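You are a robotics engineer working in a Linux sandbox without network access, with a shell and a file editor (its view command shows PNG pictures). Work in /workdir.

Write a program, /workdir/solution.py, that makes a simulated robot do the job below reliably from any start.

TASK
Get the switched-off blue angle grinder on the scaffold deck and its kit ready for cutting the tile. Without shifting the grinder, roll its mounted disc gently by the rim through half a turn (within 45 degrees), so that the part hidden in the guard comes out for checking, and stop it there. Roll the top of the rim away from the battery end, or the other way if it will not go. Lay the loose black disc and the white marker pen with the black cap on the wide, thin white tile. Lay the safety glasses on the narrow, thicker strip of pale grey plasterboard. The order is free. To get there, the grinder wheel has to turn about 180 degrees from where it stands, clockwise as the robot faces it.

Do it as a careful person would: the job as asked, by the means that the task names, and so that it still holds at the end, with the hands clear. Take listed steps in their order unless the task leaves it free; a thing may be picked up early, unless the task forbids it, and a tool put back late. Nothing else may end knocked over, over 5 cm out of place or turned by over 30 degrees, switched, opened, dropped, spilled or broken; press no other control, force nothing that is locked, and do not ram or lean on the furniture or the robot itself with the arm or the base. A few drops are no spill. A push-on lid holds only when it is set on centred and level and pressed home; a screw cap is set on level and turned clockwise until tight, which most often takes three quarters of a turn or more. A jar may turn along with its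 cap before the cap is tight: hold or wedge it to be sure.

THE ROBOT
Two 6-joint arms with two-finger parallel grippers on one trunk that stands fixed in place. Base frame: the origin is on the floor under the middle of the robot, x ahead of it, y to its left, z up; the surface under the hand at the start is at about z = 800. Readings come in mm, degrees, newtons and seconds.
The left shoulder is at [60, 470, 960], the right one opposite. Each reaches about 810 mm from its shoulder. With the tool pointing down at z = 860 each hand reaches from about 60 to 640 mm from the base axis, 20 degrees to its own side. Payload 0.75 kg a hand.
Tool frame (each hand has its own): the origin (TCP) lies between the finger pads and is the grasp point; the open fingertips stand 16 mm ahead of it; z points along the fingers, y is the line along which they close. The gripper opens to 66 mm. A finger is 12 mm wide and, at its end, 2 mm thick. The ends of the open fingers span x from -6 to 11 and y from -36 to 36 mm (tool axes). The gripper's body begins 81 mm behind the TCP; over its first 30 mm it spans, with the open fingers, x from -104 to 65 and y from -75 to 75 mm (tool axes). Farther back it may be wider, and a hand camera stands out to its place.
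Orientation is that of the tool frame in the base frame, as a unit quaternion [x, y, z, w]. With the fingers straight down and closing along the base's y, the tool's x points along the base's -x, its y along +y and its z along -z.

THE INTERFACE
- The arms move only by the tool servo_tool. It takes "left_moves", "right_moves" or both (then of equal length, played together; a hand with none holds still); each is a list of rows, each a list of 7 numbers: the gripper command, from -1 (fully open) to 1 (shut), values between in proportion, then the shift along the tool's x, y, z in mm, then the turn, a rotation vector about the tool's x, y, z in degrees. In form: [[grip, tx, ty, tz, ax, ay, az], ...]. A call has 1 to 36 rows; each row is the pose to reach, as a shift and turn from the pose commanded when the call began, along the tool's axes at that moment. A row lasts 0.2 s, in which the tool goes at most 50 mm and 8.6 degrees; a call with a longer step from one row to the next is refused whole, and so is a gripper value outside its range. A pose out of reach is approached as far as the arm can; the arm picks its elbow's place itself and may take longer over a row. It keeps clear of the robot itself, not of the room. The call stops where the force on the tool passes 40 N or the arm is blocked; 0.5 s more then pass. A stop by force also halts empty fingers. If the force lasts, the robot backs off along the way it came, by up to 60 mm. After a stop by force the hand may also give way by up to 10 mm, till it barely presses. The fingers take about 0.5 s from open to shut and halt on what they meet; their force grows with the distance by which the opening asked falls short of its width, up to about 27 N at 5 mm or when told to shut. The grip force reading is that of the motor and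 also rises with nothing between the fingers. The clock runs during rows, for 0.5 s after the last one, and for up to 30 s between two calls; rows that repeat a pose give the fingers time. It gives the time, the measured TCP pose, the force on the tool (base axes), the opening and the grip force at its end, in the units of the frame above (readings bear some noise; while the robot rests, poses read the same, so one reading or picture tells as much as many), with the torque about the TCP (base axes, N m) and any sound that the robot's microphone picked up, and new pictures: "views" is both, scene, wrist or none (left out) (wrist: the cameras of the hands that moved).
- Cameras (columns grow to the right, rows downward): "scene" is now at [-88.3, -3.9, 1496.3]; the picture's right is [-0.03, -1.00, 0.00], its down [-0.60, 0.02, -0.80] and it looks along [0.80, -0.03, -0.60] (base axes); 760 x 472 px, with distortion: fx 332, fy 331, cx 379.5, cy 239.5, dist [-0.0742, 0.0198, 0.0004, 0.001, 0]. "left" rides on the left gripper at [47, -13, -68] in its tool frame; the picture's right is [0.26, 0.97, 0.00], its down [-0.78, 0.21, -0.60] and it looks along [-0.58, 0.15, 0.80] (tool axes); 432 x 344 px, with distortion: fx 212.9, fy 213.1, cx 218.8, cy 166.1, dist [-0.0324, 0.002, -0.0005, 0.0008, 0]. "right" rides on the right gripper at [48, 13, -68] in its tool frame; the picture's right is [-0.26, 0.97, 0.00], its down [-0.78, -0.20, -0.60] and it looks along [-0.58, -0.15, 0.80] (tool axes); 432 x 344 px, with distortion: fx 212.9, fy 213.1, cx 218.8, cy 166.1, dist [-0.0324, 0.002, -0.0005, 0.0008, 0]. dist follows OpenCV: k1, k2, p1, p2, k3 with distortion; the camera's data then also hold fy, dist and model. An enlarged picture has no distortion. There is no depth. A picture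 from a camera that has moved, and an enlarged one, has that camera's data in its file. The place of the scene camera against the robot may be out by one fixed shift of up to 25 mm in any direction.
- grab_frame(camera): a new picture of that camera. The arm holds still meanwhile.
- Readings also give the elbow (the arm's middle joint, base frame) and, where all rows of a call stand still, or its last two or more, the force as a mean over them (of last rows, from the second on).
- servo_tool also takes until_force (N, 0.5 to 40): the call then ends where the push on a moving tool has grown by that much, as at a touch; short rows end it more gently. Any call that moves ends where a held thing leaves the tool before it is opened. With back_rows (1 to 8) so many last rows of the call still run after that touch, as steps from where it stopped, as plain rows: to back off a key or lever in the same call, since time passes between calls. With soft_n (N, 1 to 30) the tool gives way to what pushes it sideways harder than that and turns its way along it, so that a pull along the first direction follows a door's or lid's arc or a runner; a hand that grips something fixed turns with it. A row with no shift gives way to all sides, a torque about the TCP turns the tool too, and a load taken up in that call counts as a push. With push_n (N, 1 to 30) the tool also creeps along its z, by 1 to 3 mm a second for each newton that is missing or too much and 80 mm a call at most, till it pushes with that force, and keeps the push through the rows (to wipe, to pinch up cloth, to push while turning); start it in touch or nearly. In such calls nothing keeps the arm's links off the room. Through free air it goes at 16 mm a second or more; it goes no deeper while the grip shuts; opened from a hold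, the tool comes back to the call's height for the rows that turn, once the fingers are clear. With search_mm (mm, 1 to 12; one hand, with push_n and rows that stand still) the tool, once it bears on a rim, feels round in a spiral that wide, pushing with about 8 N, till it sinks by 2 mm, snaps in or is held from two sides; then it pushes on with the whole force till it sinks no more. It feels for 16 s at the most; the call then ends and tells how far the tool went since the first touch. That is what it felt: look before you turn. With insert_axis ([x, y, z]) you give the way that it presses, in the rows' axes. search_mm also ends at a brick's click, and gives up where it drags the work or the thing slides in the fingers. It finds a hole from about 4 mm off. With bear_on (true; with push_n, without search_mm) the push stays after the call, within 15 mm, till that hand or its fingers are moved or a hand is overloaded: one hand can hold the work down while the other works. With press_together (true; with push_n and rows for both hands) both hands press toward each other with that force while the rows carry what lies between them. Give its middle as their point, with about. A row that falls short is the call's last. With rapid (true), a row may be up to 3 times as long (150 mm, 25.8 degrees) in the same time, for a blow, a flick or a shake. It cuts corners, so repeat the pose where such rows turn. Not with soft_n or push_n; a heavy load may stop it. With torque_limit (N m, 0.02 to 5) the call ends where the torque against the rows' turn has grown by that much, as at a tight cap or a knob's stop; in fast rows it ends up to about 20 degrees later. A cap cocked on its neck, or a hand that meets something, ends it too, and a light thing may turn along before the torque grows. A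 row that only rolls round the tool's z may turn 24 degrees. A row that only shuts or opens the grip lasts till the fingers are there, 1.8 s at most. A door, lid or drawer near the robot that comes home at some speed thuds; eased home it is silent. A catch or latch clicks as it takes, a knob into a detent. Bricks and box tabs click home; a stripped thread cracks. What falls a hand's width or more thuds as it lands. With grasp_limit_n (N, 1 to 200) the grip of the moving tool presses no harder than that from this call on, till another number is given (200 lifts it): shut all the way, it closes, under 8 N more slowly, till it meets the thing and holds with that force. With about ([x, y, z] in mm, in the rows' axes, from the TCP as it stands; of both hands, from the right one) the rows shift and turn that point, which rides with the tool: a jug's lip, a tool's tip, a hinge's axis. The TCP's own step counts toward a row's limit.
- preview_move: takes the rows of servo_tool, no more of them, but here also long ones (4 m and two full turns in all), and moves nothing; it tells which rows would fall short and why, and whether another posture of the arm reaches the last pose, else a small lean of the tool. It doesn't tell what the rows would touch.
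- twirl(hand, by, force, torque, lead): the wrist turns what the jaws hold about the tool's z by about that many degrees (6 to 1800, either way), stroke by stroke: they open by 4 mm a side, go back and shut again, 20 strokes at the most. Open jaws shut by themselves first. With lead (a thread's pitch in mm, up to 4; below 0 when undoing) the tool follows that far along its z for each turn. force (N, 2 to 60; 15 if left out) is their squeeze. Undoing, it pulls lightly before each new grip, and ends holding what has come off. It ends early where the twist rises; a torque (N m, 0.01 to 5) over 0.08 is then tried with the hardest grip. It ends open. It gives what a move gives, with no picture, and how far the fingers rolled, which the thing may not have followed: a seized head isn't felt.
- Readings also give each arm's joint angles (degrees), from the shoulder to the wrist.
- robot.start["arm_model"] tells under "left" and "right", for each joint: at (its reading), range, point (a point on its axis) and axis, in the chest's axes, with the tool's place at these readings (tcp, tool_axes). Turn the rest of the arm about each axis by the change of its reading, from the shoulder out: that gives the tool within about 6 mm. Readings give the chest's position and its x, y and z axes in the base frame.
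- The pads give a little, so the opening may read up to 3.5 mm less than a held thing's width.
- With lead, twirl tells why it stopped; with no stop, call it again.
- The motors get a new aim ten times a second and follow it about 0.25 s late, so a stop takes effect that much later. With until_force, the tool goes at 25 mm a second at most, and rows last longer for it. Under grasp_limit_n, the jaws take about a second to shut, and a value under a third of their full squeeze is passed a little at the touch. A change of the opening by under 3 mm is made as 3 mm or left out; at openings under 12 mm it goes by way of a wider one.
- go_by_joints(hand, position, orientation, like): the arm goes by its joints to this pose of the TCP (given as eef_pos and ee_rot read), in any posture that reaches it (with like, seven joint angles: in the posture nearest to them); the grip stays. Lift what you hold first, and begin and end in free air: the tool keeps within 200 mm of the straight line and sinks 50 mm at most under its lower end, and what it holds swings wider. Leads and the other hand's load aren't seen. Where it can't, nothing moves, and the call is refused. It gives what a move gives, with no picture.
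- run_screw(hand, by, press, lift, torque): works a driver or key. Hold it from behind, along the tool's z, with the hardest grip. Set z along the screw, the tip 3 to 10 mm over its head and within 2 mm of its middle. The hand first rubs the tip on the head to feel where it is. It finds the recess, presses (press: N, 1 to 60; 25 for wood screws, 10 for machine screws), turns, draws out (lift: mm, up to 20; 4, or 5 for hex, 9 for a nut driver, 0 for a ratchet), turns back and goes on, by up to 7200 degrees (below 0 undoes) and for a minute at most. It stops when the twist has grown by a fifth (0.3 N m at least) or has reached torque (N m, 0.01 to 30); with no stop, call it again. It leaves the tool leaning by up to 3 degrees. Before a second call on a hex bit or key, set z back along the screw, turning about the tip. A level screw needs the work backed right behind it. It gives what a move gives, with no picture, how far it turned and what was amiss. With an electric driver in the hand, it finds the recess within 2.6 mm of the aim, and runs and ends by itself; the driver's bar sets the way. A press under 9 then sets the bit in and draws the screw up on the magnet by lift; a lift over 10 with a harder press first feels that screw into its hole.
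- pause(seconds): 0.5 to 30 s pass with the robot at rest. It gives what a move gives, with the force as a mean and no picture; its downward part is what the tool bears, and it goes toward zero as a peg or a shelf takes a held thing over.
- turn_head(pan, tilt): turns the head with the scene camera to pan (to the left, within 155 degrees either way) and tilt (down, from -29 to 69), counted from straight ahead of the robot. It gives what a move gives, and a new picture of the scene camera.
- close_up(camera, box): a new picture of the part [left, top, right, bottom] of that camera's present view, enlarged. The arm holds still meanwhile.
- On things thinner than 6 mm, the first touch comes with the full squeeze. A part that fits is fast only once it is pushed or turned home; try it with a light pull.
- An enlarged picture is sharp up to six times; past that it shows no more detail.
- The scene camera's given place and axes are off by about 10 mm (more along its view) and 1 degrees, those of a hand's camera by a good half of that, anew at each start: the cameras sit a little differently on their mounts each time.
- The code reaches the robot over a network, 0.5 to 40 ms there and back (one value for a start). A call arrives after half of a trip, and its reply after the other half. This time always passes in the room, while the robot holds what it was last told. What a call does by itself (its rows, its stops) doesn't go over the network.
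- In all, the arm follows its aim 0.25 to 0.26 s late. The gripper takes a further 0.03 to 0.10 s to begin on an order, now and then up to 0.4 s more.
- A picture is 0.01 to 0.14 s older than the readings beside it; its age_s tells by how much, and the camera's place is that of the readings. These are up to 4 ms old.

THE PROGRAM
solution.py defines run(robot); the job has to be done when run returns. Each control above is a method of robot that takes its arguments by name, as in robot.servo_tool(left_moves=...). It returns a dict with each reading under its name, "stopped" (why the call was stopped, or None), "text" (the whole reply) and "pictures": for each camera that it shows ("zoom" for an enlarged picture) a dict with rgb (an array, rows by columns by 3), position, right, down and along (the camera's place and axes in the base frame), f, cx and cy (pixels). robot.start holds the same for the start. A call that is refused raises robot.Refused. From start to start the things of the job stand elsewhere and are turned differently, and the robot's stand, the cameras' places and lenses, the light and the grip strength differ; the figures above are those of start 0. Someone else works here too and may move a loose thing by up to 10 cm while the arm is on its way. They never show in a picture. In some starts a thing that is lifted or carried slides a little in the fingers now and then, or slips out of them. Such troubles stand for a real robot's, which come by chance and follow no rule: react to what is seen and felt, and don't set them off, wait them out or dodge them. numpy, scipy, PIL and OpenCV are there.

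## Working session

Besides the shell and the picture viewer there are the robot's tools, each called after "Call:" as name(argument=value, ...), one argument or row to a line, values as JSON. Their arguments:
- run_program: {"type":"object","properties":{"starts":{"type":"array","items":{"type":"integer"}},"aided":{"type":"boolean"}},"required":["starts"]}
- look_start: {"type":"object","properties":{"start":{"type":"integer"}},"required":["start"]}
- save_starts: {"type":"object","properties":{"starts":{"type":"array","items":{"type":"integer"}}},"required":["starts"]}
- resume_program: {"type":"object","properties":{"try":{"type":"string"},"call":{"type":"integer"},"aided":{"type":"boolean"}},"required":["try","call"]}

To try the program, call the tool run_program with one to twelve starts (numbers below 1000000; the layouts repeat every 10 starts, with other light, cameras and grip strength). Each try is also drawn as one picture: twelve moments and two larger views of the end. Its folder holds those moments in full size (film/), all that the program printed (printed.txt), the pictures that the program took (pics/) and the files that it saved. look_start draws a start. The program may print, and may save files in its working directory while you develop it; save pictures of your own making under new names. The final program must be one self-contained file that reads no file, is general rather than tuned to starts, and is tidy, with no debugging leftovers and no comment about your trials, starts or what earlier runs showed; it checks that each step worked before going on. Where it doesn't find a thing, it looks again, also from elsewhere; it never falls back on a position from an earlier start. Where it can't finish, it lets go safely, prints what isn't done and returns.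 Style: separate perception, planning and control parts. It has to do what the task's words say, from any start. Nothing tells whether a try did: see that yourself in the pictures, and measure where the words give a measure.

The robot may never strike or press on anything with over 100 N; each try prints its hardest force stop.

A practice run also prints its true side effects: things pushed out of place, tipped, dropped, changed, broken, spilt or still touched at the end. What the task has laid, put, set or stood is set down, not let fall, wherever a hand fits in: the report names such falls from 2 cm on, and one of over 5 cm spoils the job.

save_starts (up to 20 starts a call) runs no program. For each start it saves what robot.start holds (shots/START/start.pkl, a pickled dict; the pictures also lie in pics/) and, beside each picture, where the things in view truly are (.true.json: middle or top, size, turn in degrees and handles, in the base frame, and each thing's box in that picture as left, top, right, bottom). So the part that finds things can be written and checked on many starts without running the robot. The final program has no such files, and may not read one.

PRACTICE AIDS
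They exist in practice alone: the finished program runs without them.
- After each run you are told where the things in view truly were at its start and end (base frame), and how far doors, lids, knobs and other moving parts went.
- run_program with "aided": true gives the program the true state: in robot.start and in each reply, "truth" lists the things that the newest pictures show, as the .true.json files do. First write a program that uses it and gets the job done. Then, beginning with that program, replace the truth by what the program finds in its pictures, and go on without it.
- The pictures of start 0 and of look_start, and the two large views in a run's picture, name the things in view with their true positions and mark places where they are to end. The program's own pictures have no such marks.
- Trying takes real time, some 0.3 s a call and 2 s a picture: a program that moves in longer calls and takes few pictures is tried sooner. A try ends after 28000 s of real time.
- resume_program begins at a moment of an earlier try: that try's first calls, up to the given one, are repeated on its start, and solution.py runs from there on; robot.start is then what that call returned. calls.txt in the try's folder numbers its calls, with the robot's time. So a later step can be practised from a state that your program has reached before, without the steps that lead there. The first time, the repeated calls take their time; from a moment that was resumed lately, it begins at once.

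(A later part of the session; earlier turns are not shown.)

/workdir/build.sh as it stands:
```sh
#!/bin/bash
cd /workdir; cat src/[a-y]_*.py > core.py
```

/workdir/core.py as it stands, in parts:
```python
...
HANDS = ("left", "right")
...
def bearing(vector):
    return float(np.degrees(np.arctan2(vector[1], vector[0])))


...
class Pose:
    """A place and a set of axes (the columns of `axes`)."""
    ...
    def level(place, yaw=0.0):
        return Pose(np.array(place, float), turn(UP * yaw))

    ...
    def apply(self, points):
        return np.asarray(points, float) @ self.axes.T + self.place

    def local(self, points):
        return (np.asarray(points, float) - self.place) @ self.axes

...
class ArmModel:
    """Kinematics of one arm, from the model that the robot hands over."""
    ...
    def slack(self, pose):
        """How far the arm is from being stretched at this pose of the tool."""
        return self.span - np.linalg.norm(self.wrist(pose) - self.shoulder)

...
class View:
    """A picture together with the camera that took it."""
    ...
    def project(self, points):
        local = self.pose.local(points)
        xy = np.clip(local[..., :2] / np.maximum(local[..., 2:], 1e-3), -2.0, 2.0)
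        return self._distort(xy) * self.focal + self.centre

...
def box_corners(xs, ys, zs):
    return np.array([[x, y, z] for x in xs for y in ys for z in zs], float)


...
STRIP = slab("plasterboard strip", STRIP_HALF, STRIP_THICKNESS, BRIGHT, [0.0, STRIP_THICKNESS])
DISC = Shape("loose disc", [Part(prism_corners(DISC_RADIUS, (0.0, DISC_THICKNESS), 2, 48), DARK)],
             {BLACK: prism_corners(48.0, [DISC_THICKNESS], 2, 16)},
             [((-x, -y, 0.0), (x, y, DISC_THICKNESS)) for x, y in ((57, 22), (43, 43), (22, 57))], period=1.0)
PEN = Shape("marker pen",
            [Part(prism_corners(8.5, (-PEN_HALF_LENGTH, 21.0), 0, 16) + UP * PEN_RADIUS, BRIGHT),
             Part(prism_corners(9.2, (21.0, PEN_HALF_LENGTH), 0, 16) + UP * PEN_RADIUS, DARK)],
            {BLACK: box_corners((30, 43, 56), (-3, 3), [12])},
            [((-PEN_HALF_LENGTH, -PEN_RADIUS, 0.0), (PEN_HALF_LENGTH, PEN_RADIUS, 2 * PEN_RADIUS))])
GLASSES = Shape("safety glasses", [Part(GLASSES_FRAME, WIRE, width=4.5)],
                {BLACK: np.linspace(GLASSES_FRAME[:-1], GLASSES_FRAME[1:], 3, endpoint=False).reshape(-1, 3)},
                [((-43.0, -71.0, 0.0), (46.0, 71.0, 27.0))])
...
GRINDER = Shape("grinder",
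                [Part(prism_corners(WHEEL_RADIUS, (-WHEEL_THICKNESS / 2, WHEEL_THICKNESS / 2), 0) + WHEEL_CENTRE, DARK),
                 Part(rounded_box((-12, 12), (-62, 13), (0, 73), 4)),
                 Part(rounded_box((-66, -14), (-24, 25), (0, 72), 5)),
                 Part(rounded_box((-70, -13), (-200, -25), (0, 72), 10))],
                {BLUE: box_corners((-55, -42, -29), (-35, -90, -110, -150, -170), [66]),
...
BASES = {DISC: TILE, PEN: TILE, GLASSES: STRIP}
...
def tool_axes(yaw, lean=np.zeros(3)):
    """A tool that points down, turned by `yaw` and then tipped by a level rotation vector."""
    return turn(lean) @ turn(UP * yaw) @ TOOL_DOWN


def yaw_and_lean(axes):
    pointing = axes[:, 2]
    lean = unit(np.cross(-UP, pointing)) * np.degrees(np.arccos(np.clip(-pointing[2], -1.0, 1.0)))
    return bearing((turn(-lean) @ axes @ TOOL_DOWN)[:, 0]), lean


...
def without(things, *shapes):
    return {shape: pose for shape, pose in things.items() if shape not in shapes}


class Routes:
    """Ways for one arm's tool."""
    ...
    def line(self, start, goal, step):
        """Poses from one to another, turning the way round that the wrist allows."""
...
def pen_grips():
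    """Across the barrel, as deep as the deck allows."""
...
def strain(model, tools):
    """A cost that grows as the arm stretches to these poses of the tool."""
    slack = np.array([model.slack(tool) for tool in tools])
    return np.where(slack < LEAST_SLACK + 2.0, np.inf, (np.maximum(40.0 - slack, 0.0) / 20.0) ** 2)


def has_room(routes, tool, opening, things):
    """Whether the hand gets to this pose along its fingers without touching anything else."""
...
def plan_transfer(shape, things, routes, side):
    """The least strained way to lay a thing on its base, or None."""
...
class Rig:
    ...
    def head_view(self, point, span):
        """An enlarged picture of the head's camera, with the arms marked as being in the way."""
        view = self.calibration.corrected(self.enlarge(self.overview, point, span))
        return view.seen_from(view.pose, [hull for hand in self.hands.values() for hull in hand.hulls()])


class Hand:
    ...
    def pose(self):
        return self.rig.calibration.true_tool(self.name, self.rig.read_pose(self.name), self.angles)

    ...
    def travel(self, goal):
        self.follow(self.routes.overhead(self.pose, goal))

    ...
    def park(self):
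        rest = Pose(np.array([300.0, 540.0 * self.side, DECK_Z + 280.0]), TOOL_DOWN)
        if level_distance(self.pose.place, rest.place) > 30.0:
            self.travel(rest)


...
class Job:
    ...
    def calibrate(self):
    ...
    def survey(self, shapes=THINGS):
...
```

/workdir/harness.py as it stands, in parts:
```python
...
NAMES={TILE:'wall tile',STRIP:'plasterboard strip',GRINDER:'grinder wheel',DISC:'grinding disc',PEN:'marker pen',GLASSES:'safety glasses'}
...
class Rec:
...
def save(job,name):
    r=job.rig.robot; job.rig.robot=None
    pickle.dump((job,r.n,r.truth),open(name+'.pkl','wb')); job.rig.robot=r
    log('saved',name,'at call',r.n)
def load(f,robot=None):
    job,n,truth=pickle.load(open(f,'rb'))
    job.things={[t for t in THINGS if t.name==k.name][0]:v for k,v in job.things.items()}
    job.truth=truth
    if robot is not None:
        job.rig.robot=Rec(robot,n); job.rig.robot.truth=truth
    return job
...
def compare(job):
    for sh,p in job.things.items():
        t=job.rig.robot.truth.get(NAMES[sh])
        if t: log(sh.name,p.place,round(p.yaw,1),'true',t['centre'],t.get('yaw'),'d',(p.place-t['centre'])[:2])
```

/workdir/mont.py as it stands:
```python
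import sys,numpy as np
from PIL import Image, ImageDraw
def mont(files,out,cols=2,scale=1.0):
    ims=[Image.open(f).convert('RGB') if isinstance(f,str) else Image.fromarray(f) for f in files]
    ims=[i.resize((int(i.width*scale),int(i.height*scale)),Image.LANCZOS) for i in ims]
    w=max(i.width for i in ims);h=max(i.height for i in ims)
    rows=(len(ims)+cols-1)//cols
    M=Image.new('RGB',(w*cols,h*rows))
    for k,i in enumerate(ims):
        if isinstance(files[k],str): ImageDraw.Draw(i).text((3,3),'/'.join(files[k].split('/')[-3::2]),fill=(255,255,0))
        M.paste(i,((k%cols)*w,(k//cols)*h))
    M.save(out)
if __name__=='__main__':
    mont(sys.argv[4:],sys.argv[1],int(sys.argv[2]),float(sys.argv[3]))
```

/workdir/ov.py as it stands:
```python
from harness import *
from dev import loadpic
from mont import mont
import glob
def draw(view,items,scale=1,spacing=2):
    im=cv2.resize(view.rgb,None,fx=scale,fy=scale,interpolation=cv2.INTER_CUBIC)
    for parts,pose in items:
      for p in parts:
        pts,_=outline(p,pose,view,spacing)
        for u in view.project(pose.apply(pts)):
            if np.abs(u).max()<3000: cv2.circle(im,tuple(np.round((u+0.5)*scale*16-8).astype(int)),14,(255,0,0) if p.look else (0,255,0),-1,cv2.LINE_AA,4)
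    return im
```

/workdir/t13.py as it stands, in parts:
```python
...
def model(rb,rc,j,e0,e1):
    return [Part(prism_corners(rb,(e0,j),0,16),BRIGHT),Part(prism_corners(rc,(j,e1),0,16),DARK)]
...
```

```bash
cd /workdir && ./build.sh && cat > tp.py <<'EOF'
from harness import *
import sys
def truth_things(T):
    th={}
    for sh,n in NAMES.items():
        t=T[n]; c=np.array(t['centre'],float); c[2]=800
        if sh is GRINDER: yaw=bearing(t['axis'])
        elif sh is GLASSES: yaw=t['yaw']-90
        else: yaw=t['yaw']
        if sh is STRIP: c[2]=804
        th[sh]=Pose.level(c,yaw)
    return th
def start(s):
    st=pickle.load(open(f'shots/{s}/start.pkl','rb')); T={}
    for cam in ('left','right','scene'):
        try: T.update({t['name']:t for t in json.load(open(f'shots/{s}/pics/000_{cam}.true.json'))['things']})
        except FileNotFoundError: pass
    return st,T
if __name__=='__main__':
  for s in map(int,sys.argv[1:]):
    st,T=start(s)
    miss=[n for n in NAMES.values() if n not in T]
    if miss: print(s,'missing',miss); continue
    th=truth_things(T); routes={h:Routes(ArmModel(st,h)) for h in HANDS}
    for side in (1,-1):
      th2=dict(th)
      for sh in (DISC,PEN,GLASSES):
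        if sh is GLASSES and side<0: continue
        t=time.time(); p=plan_transfer(sh,th2,routes,side)
        if p is None: print(s,side,sh.name,'NONE %.1fs'%(time.time()-t)); continue
        a=th2[sh]@p.grip.pose; th2[sh]=th2[BASES[sh]]@p.rest; b=th2[sh]@p.grip.pose; m=routes[p.hand].model
        f=lambda x:'%s yaw %4d lean %2d ytilt %3d slack %3d'%(x.place.round(),yaw_and_lean(x.axes)[0],np.linalg.norm(yaw_and_lean(x.axes)[1]),np.degrees(np.arcsin(x.axes[2,1])),m.slack(x))
        print(s,'%2d'%side,sh.name[:6],p.hand[0],'cost %.1f'%p.cost,f(a),'->',f(b),'%.1fs'%(time.time()-t))
EOF
export OMP_NUM_THREADS=1; (python3 tp.py 0 1 2 3 4 > tmp/p0.txt 2>&1 &  python3 tp.py 5 6 7 8 9 > tmp/p1.txt 2>&1; wait); cat tmp/p0.txt tmp/p1.txt
```

```text
0  1 loose  r cost 0.0 [ 585. -358.  816.] yaw   15 lean  0 ytilt   0 slack  66 -> [400. -49. 823.] yaw   -3 lean  0 ytilt   0 slack  60 1.2s
0  1 marker r cost 1.2 [ 645. -136.  820.] yaw   34 lean 30 ytilt   5 slack  28 -> [488. -22. 827.] yaw   87 lean 29 ytilt   0 slack  56 0.4s
0  1 safety l cost 1.0 [383. 330. 827.] yaw  -90 lean 45 ytilt  45 slack 377 -> [683. 131. 844.] yaw -115 lean 45 ytilt  45 slack  37 0.0s
0 -1 loose  r cost 0.0 [ 567. -294.  816.] yaw   14 lean  0 ytilt   0 slack  65 -> [432. -44. 823.] yaw  147 lean  0 ytilt   0 slack  36 0.8s
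0 -1 marker r cost 1.2 [ 645. -136.  820.] yaw   34 lean 30 ytilt   5 slack  28 -> [364. -16. 827.] yaw   87 lean 29 ytilt   0 slack 140 0.4s
1  1 loose  r cost 0.0 [ 535. -358.  816.] yaw   15 lean  0 ytilt   0 slack 115 -> [336.  -6. 823.] yaw  -23 lean  0 ytilt   0 slack  62 0.5s
1  1 marker r cost 1.0 [ 544. -170.  819.] yaw   79 lean 19 ytilt   0 slack  78 -> [426.  60. 826.] yaw  114 lean 24 ytilt -14 slack  37 0.8s
1  1 safety l cost 0.1 [413. 278. 828.] yaw   -2 lean 35 ytilt  35 slack 141 -> [620. 111. 844.] yaw -126 lean 35 ytilt  35 slack  52 0.0s
1 -1 loose  r cost 0.6 [ 536. -358.  816.] yaw   14 lean  4 ytilt   0 slack  96 -> [373.  17. 823.] yaw  -68 lean  5 ytilt   0 slack  33 0.4s
1 -1 marker r cost 0.1 [ 545. -168.  818.] yaw   79 lean  4 ytilt   0 slack  43 -> [315.  11. 825.] yaw  -68 lean  5 ytilt   0 slack  46 0.7s
2  1 loose  r cost 0.6 [ 536. -308.  816.] yaw   14 lean  4 ytilt   0 slack  82 -> [313.  49. 823.] yaw  -58 lean  5 ytilt   0 slack  34 0.5s
2  1 marker r cost 6.2 [563. -74. 819.] yaw  -32 lean 28 ytilt  25 slack  24 -> [421.  93. 826.] yaw  -70 lean 28 ytilt  24 slack  30 0.4s
2  1 safety l cost 0.0 [385. 364. 828.] yaw  -55 lean 35 ytilt  34 slack 317 -> [633. 181. 844.] yaw -115 lean 35 ytilt  34 slack  76 0.0s
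2 -1 loose  r cost 2.6 [ 512. -244.  816.] yaw   29 lean 14 ytilt   0 slack  46 -> [403.  54. 823.] yaw -149 lean 15 ytilt   0 slack  23 0.5s
2 -1 marker r cost 3.6 [562. -73. 819.] yaw  -33 lean 26 ytilt  25 slack  32 -> [304.  69. 827.] yaw  -74 lean 10 ytilt   0 slack  36 0.4s
3  1 loose  r cost 0.0 [ 585. -358.  816.] yaw   15 lean  0 ytilt   0 slack  66 -> [413. -36. 823.] yaw   80 lean  0 ytilt   0 slack  43 0.5s
3 1 marker pen NONE 0.4s
3  1 safety l cost 0.8 [464. 237. 828.] yaw  -38 lean 40 ytilt -39 slack 103 -> [686. 138. 844.] yaw   64 lean 40 ytilt -39 slack  23 0.0s
3 -1 loose  r cost 0.0 [ 585. -358.  816.] yaw   15 lean  0 ytilt   0 slack  66 -> [442. -63. 823.] yaw    4 lean  0 ytilt   0 slack  43 0.6s
3 -1 marker r cost 2.6 [594. -81. 821.] yaw   21 lean 28 ytilt  15 slack  34 -> [346. -74. 828.] yaw   97 lean 26 ytilt  -9 slack 197 0.3s
4  1 loose  r cost 0.0 [ 517. -344.  816.] yaw   14 lean  0 ytilt   0 slack 127 -> [371.  -3. 823.] yaw  163 lean  0 ytilt   0 slack  40 0.4s
4  1 marker r cost 1.1 [ 602. -120.  819.] yaw   18 lean 25 ytilt   0 slack  39 -> [346. -61. 826.] yaw   -2 lean 25 ytilt   0 slack 144 0.3s
4  1 safety l cost 0.2 [387. 272. 828.] yaw  -74 lean 40 ytilt  39 slack 297 -> [633.  81. 844.] yaw -115 lean 40 ytilt  39 slack  38 0.0s
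4 -1 loose  r cost 0.0 [ 517. -344.  816.] yaw   14 lean  0 ytilt   0 slack 127 -> [350. -23. 823.] yaw   88 lean  0 ytilt   0 slack  69 0.4s
4 -1 marker r cost 1.2 [ 602. -120.  819.] yaw   18 lean 25 ytilt   0 slack  39 -> [351.  62. 826.] yaw   -3 lean 25 ytilt   5 slack  44 0.3s
5  1 loose  r cost 7.2 [ 577. -310.  819.] yaw   14 lean 29 ytilt   0 slack 163 -> [457.  75. 826.] yaw   35 lean 29 ytilt   0 slack  23 0.5s
5  1 marker r cost 2.8 [ 624. -132.  821.] yaw   33 lean 28 ytilt  14 slack  23 -> [353.  79. 828.] yaw   95 lean 25 ytilt   0 slack  49 0.4s
5  1 safety l cost 0.2 [427. 336. 828.] yaw  -49 lean 40 ytilt  39 slack 259 -> [683. 181. 844.] yaw -115 lean 40 ytilt  39 slack  46 0.0s
5 -1 loose  r cost 3.7 [ 580. -310.  818.] yaw   15 lean 19 ytilt   0 slack 128 -> [404.  71. 825.] yaw   35 lean 19 ytilt   0 slack  24 1.4s
5 -1 marker r cost 4.8 [ 624. -132.  821.] yaw   33 lean 28 ytilt  14 slack  23 -> [472.  82. 827.] yaw  100 lean 34 ytilt -25 slack  30 0.4s
6  1 loose  r cost 5.0 [ 537. -257.  819.] yaw   29 lean 25 ytilt   0 slack 166 -> [400.  89. 826.] yaw   39 lean 25 ytilt   0 slack  28 0.6s
6  1 marker l cost 5.2 [572.  30. 820.] yaw   44 lean 30 ytilt -29 slack  30 -> [292. 136. 829.] yaw  -95 lean  4 ytilt   0 slack 206 0.3s
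6  1 safety l cost 0.1 [358. 321. 828.] yaw  -47 lean 35 ytilt -34 slack 215 -> [637. 238. 844.] yaw   64 lean 35 ytilt -34 slack  96 0.0s
6 -1 loose  r cost 3.2 [ 538. -257.  818.] yaw   29 lean 19 ytilt   0 slack 148 -> [346.  95. 825.] yaw   39 lean 20 ytilt   0 slack  32 10.6s
6 -1 marker l cost 5.2 [572.  30. 820.] yaw   44 lean 30 ytilt -29 slack  30 -> [416. 125. 829.] yaw  -95 lean  4 ytilt   0 slack 116 0.2s
7  1 loose  r cost 0.0 [ 535. -358.  816.] yaw   15 lean  0 ytilt   0 slack 115 -> [355.  -1. 823.] yaw   -3 lean  0 ytilt   0 slack  48 0.4s
7  1 marker r cost 0.2 [ 596. -166.  819.] yaw   14 lean 14 ytilt   0 slack  36 -> [372. -56. 826.] yaw   11 lean 14 ytilt   0 slack 120 0.6s
7  1 safety l cost 0.0 [344. 292. 828.] yaw  -51 lean 35 ytilt  34 slack 288 -> [633. 131. 844.] yaw -115 lean 35 ytilt  34 slack  51 0.0s
7 -1 loose  r cost 0.0 [ 535. -358.  816.] yaw   15 lean  0 ytilt   0 slack 115 -> [394. -38. 823.] yaw   56 lean  0 ytilt   0 slack  55 0.5s
7 -1 marker r cost 0.3 [ 596. -166.  819.] yaw   14 lean 14 ytilt   0 slack  36 -> [349.  65. 826.] yaw   10 lean 15 ytilt   5 slack  39 0.6s
8  1 loose  r cost 5.9 [ 602. -295.  815.] yaw -105 lean 25 ytilt   0 slack  76 -> [408.  89. 822.] yaw -144 lean 25 ytilt   0 slack  23 1.3s
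8 1 marker pen NONE 0.2s
8  1 safety l cost 0.2 [400. 315. 828.] yaw  -66 lean 40 ytilt  39 slack 302 -> [683. 181. 844.] yaw -115 lean 40 ytilt  39 slack  46 0.0s
8 -1 loose  r cost 2.2 [ 596. -301.  818.] yaw   44 lean 14 ytilt   0 slack  86 -> [414.  34. 825.] yaw   20 lean 14 ytilt   0 slack  28 6.6s
8 -1 marker pen NONE 0.2s
9  1 loose  r cost 1.3 [ 511. -245.  816.] yaw   29 lean 10 ytilt   0 slack  64 -> [395.  26. 823.] yaw -165 lean 10 ytilt   0 slack  29 0.5s
9  1 marker r cost 5.7 [616. -61. 821.] yaw  -32 lean 33 ytilt  29 slack  24 -> [308.  98. 830.] yaw   75 lean 15 ytilt  -5 slack  36 0.2s
9  1 safety l cost 0.0 [396. 297. 828.] yaw  -47 lean 35 ytilt  35 slack 250 -> [620. 161. 844.] yaw -126 lean 35 ytilt  35 slack  76 0.0s
9 -1 loose  r cost 0.7 [ 536. -308.  816.] yaw   14 lean  4 ytilt   0 slack  83 -> [312.  53. 823.] yaw  -60 lean  5 ytilt   0 slack  31 0.5s
9 -1 marker r cost 6.9 [616. -61. 821.] yaw  -32 lean 33 ytilt  29 slack  24 -> [423.  59. 829.] yaw   76 lean 21 ytilt -15 slack  26 0.2s
```

```bash
cd /workdir && cat > t16.py <<'EOF'
from tp import *
for s in range(10):
    st,T=start(s); th=truth_things(T); routes={h:Routes(ArmModel(st,h)) for h in HANDS}
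    print(s,'pen',th[PEN].place,round(th[PEN].yaw),'tile',th[TILE].place,round(th[TILE].yaw),'grinder',th[GRINDER].place,round(th[GRINDER].yaw), 'strip',th[STRIP].place,round(th[STRIP].yaw))
    for h,r in routes.items():
        o=[]
        for g in pen_grips():
            p=th[PEN]@g.pose; c=g.cost+strain(r.model,[p])[0]
            if np.isfinite(c): o.append((c,g,p))
        o.sort(key=lambda e:e[0]); n=0
        ok=[e for e in o[:60] if has_room(r,e[2],e[1].opening,without(th,PEN))]
        for c,g,p in ok[:1]: print('    ',h,len(o),'cost %.1f'%c,'along %.0f'%g.pose.apply(FINGER_END)[0],'z',g.pose.axes[:,2].round(2)*100,'slack %d'%r.model.slack(p))
EOF
OMP_NUM_THREADS=1 python3 t16.py
```

```text
0 pen [ 646. -134.  800.] 36 tile [426. -17. 800.] 87 grinder [ 485. -198.  800.] -23 strip [673. 128. 804.] -122
     right 271 cost 1.2 along 3 z [ 50.   8. -86.] slack 28
1 pen [ 544. -171.  800.] -101 tile [371.  37. 800.] 112 grinder [ 435. -198.  800.] -23 strip [623. 128. 804.] -122
     right 745 cost 0.0 along -1 z [  -9.    0. -100.] slack 49
2 pen [560. -66. 800.] -36 tile [362.  92. 800.] 106 grinder [ 435. -148.  800.] -23 strip [623. 178. 804.] -122
3 pen [626. -63. 800.] -155 tile [407. -32. 800.] 95 grinder [ 485. -198.  800.] -23 strip [673. 128. 804.] -122
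4 pen [ 636. -109.  800.] -162 tile [384.   0. 800.] -2 grinder [ 435. -248.  800.] -23 strip [623.  78. 804.] -122
     right 256 cost 1.1 along 32 z [-42.   0. -91.] slack 39
5 pen [ 647. -111.  800.] 37 tile [412. 116. 800.] -85 grinder [ 485. -148.  800.] -23 strip [673. 178. 804.] -122
6 pen [574.  23. 800.] 43 tile [354. 133. 800.] -95 grinder [435. -98. 800.] -23 strip [623. 228. 804.] -122
     left 50 cost 4.8 along 0 z [  9. -50. -86.] slack 31
7 pen [ 595. -166.  800.] 14 tile [359.   5. 800.] 11 grinder [ 435. -198.  800.] -23 strip [623. 128. 804.] -122
     right 519 cost 0.2 along 2 z [ 26.   0. -97.] slack 36
8 pen [593. -16. 800.] 21 tile [413.  95. 800.] 6 grinder [ 485. -148.  800.] -23 strip [673. 178. 804.] -122
9 pen [619. -55. 800.] 152 tile [369.  81. 800.] -105 grinder [ 435. -148.  800.] -23 strip [623. 178. 804.] -122
     right 49 cost 5.4 along -1 z [-26. -48. -84.] slack 24
```

```bash
cd /workdir && cat > t17.py <<'EOF'
from ov import *
from tp import start
ims=[]
for s,h in ((0,'right'),(0,'left'),(3,'right'),(5,'left')):
    st,T=start(s); v=View(st['pictures']['scene'],'scene')
    tool=Pose(np.array(st[h+'_eef_pos']),Rotation.from_quat(st[h+'_ee_rot']).as_matrix())
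    S=4; im=cv2.resize(v.rgb,None,fx=S,fy=S,interpolation=cv2.INTER_CUBIC)
    im=(255*(im/255.)**0.6).astype(np.uint8)
    for u in v.project(tool.apply(HAND_BODY)): cv2.circle(im,tuple(((u+.5)*S).astype(int)),1,(255,0,0),-1)
    c=(v.project(tool.apply([0,0,-90]))*S).astype(int)
    ims.append(np.ascontiguousarray(im[c[1]-260:c[1]+240,c[0]-300:c[0]+300]))
mont(ims,'tmp/m1.png',2)
EOF
OMP_NUM_THREADS=1 python3 t17.py
```

```text
(no output)
```

View /workdir/tmp/m1.png

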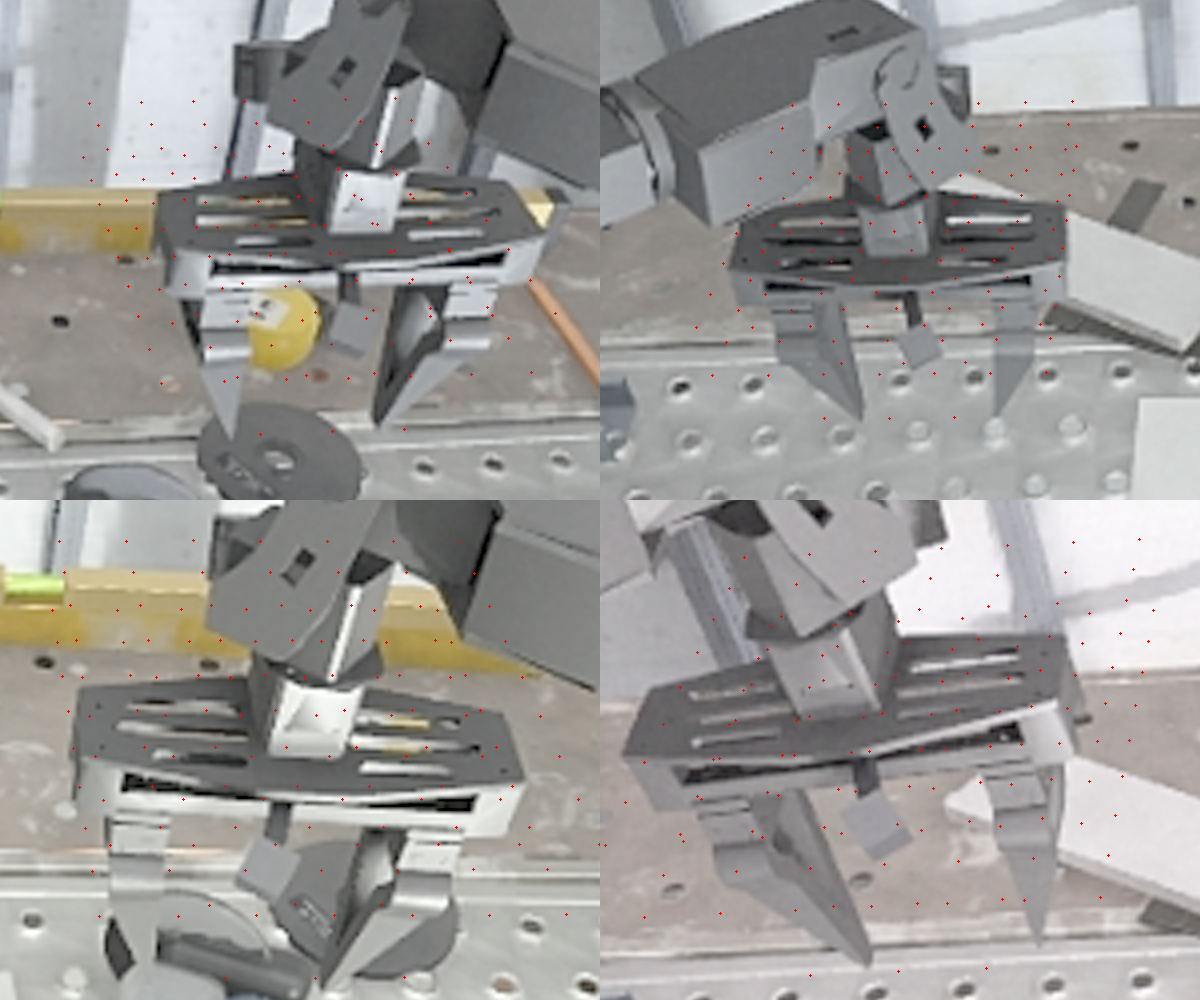

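```bash
cd /workdir && python3 mont.py tmp/m1.png 2 1.0 runs/008_start5/film/03_56s.png runs/008_start5/film/04_81s.png runs/008_start5/film/06_115s.png runs/008_start5/film/08_153s.png; python3 -c "
from PIL import Image; print(Image.open('/workdir/tmp/m1.png').size)"
```

```text
(1280, 800)
```

View /workdir/tmp/m1.png

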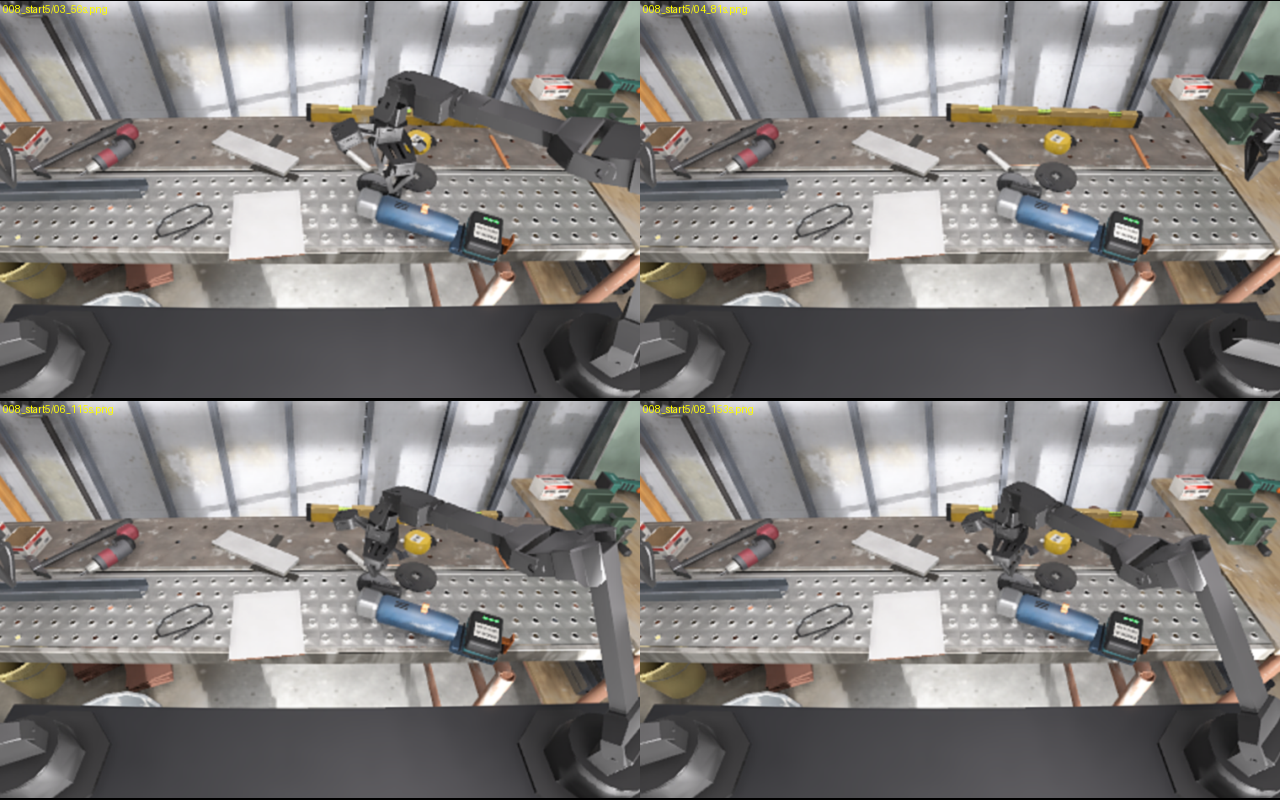

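```bash
cd /workdir && cat > solution.py <<'EOF'
import sys; sys.path.insert(0,'/workdir')
from harness import *
def run(robot):
    j=Job(Rec(robot)); j.calibrate(); j.survey(); compare(j); save(j,'cal')
    h=j.hands['right']; out=[]
    for yaw,lean in ((0,[0,0,0]),(90,[0,-50,0]),(0,[0,-50,0]),(-90,[0,-50,0]),(90,[0,0,0])):
        h.travel(Pose(np.array([400.,-130,1050]),tool_axes(yaw,np.array(lean,float))))
        v=j.rig.head_view(h.pose.apply([-10,0,-80]),480); out.append((v,h.pose))
    pickle.dump(out,open('hand.pkl','wb'))
    h.park()
EOF
```

```text
(no output)
```

Call:
run_program(
  starts=[8],
  aided=true,
)

```text
start 8: the program ran to its end; ended at 121 s after 57 calls; force stops 0; side effects: none; picture: runs/010_start8/film.png
truly, at the start (base frame, mm): grinder wheel middle [485.0, -148.0, 851.0], turned to -0.0 degrees (shut 0.0, open 360.0); grinding disc middle [572.0, -277.0, 803.0], turned 30.0 degrees; wall tile middle [413.0, 95.0, 803.0], turned 6.0 degrees; marker pen middle [593.0, -16.0, 809.0], turned 21.0 degrees; safety glasses middle [386.0, 303.0, 813.0], turned 107.0 degrees; plasterboard strip middle [673.0, 178.0, 810.0], turned -122.0 degrees; angle grinder switch middle [394.0, -248.0, 877.0], turned to -0.0 degrees (shut 0.0, open 60.0); angle grinder middle [396.0, -267.0, 836.0], turned 67.0 degrees; battery pack middle [336.0, -373.0, 845.0], turned 67.0 degrees; pack A catch middle [316.0, -422.0, 844.0], turned to -0.0 degrees (shut 0.0, open 28.0); steel square middle [660.0, 86.0, 802.0], turned -22.0 degrees
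truly, at the end (base frame, mm): grinder wheel middle [485.0, -148.0, 851.0], turned to -0.0 degrees (shut 0.0, open 360.0); grinding disc middle [572.0, -277.0, 803.0], turned 30.0 degrees; wall tile middle [413.0, 95.0, 803.0], turned 6.0 degrees; marker pen middle [593.0, -16.0, 809.0], turned 21.0 degrees; safety glasses middle [386.0, 303.0, 813.0], turned 107.0 degrees; plasterboard strip middle [673.0, 178.0, 810.0], turned -122.0 degrees; pack A catch middle [316.0, -422.0, 844.0], turned to -0.0 degrees (shut 0.0, open 28.0); battery pack middle [336.0, -373.0, 845.0], turned 67.0 degrees; angle grinder switch middle [394.0, -248.0, 877.0], turned to -0.0 degrees (shut 0.0, open 60.0); cordless screwdriver chuck middle [596.0, 628.0, 824.0], turned to -0.0 degrees (shut 0.0, open 360.0); angle grinder middle [396.0, -267.0, 836.0], turned 67.0 degrees; screwdriver direction switch middle [668.0, 581.0, 855.0], turned to -0.0 degrees (shut 0.0, open 60.0); long stud offcut middle [514.0, 813.0, 815.0], turned -89.0 degrees
truly, parts that move: grinder wheel turns from 0 (shut) to 360 (open) degrees: -0 at the start, -0 to -0 on the way, -0 at the end; angle grinder switch turns from 0 (shut) to 60 (open) degrees: -0 at the start, -0 to -0 on the way, -0 at the end; pack A catch turns from 0 (shut) to 28 (open) degrees: -0 at the start, -0 to -0 on the way, -0 at the end; cordless screwdriver chuck turns from 0 (shut) to 360 (open) degrees: -0 at the start, -0 to -0 on the way, -0 at the end; screwdriver direction switch turns from 0 (shut) to 60 (open) degrees: -0 at the start, -0 to -0 on the way, -0 at the end
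```

```bash
cd /workdir && cat runs/010_start8/log.txt; cat > t17.py <<'EOF'
from ov import *
D=pickle.load(open('runs/010_start8/hand.pkl','rb')); ims=[]
for (v,tool),ax in zip(D[1:4],(0,1,0)):
    # resample in tool plane through the axis
    a,z=np.meshgrid(np.arange(-160,160,.5),np.arange(-220,40,.5))
    P=np.zeros(a.shape+(3,)); P[...,ax]=a; P[...,2]=z
    uv=v.project(tool.apply(P)).astype(np.float32)
    im=cv2.remap((255*(v.rgb/255.)**.7).astype(np.uint8),uv,None,cv2.INTER_CUBIC)
    for k in range(-160,160,20):
        for zz in range(-220,40,20): cv2.circle(im,((k+160)*2,(zz+220)*2),3 if k%100==0 and zz%100==0 else 1,(255,0,0),-1)
    print(tool.local(v.pose.place)); ims.append(im)
ims.append(D[4][0].rgb[:,60:700])
mont(ims,'tmp/m1.png',2)
EOF
OMP_NUM_THREADS=1 python3 t17.py
```

```text
tile [411.6  93.1 800.8] 5.3 true [413.0, 95.0, 803.0] 6.0 d [-1.4 -1.9]
plasterboard strip [679.  175.5 801.1] 57.8 true [673.0, 178.0, 810.0] -122.0 d [ 6.  -2.5]
grinder [ 480.4 -148.6  800. ] -30.2 true [485.0, -148.0, 851.0] None d [-4.6 -0.6]
loose disc [ 571.4 -280.9  800.1] -0.7 true [572.0, -277.0, 803.0] 30.0 d [-0.6 -3.9]
marker pen [593.7 -19.4 800. ] 20.4 true [593.0, -16.0, 809.0] 21.0 d [ 0.7 -3.4]
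safety glasses [385.6 300.5 800. ] 15.8 true [386.0, 303.0, 813.0] 107.0 d [-0.4 -2.5]
saved cal at call 43
[-146.39   28.55 -659.65]
[  23.07  147.26 -660.59]
[ 150.74  -28.47 -657.79]
```

View /workdir/tmp/m1.png

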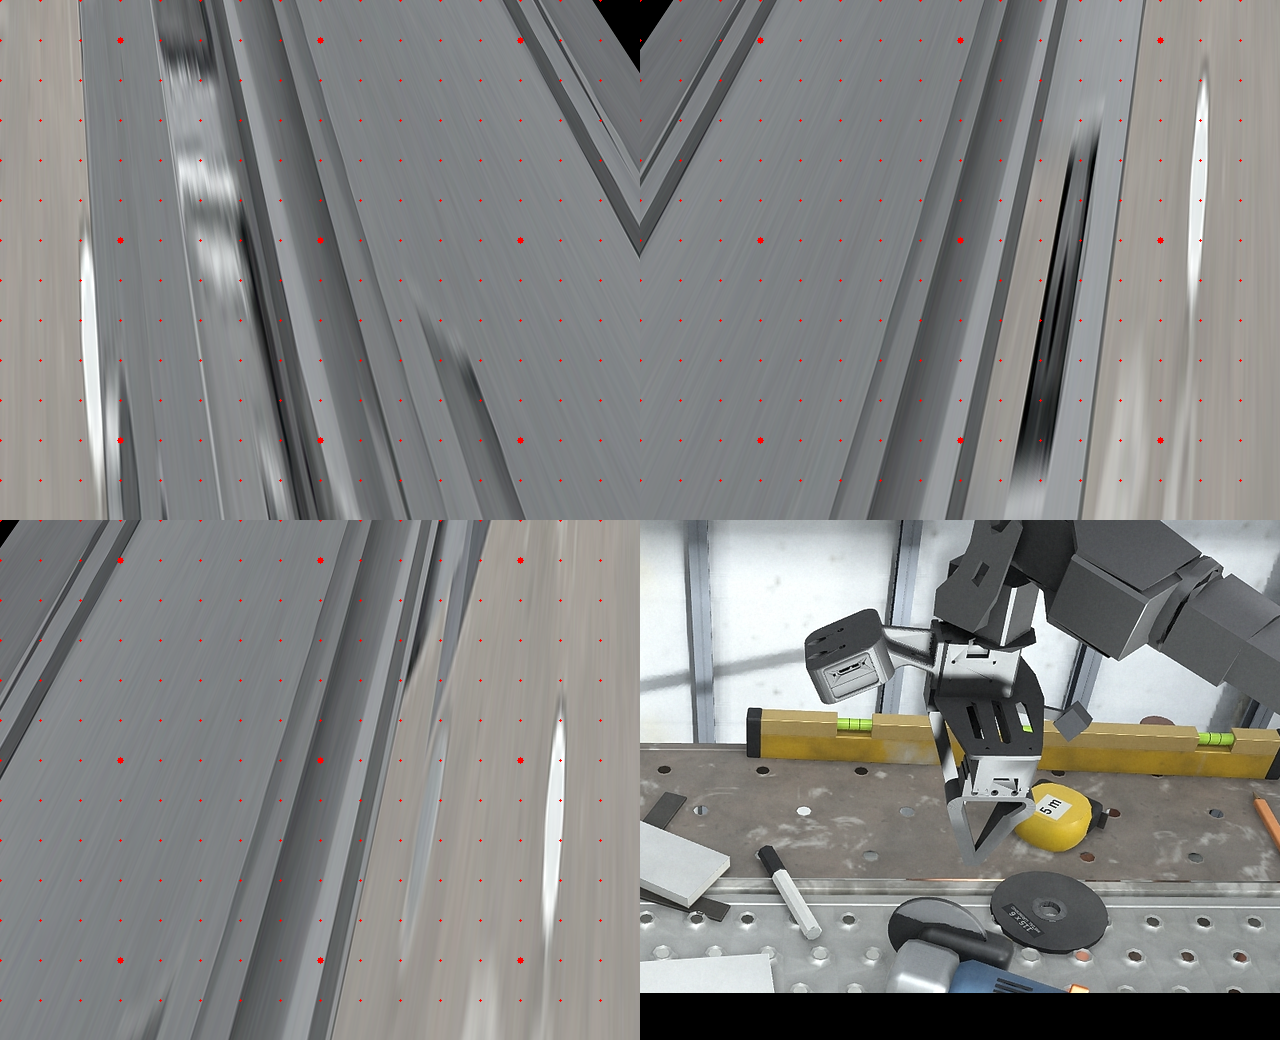

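```bash
cd /workdir && cat > t17.py <<'EOF'
from ov import *
D=pickle.load(open('runs/010_start8/hand.pkl','rb')); ims=[]
B=[box_corners((-32,32),(-90,90),(-85,-112)),box_corners((-108,-45),(-24,24),(-92,-150)),box_corners((35,65),(-5,30),(-55,-90)),box_corners((-35,35),(-35,35),(-112,-200)),box_corners((-28,28),(-75,75),(-45,-85))]
for v,tool in [D[0],D[2],D[3],D[4]]:
    im=(255*(v.rgb/255.)**.7).astype(np.uint8).copy()
    for b,col in zip(B,((255,0,0),(0,255,0),(0,0,255),(255,255,0),(0,255,255))):
        u=v.project(tool.apply(b))
        for i in range(8):
            for k in (1,2,4):
                if not i&k: cv2.line(im,tuple(u[i].astype(int)),tuple(u[i|k].astype(int)),col,1)
    ims.append(im[:,100:660])
mont(ims,'tmp/m1.png',2)
EOF
OMP_NUM_THREADS=1 python3 t17.py
```

```text
(no output)
```

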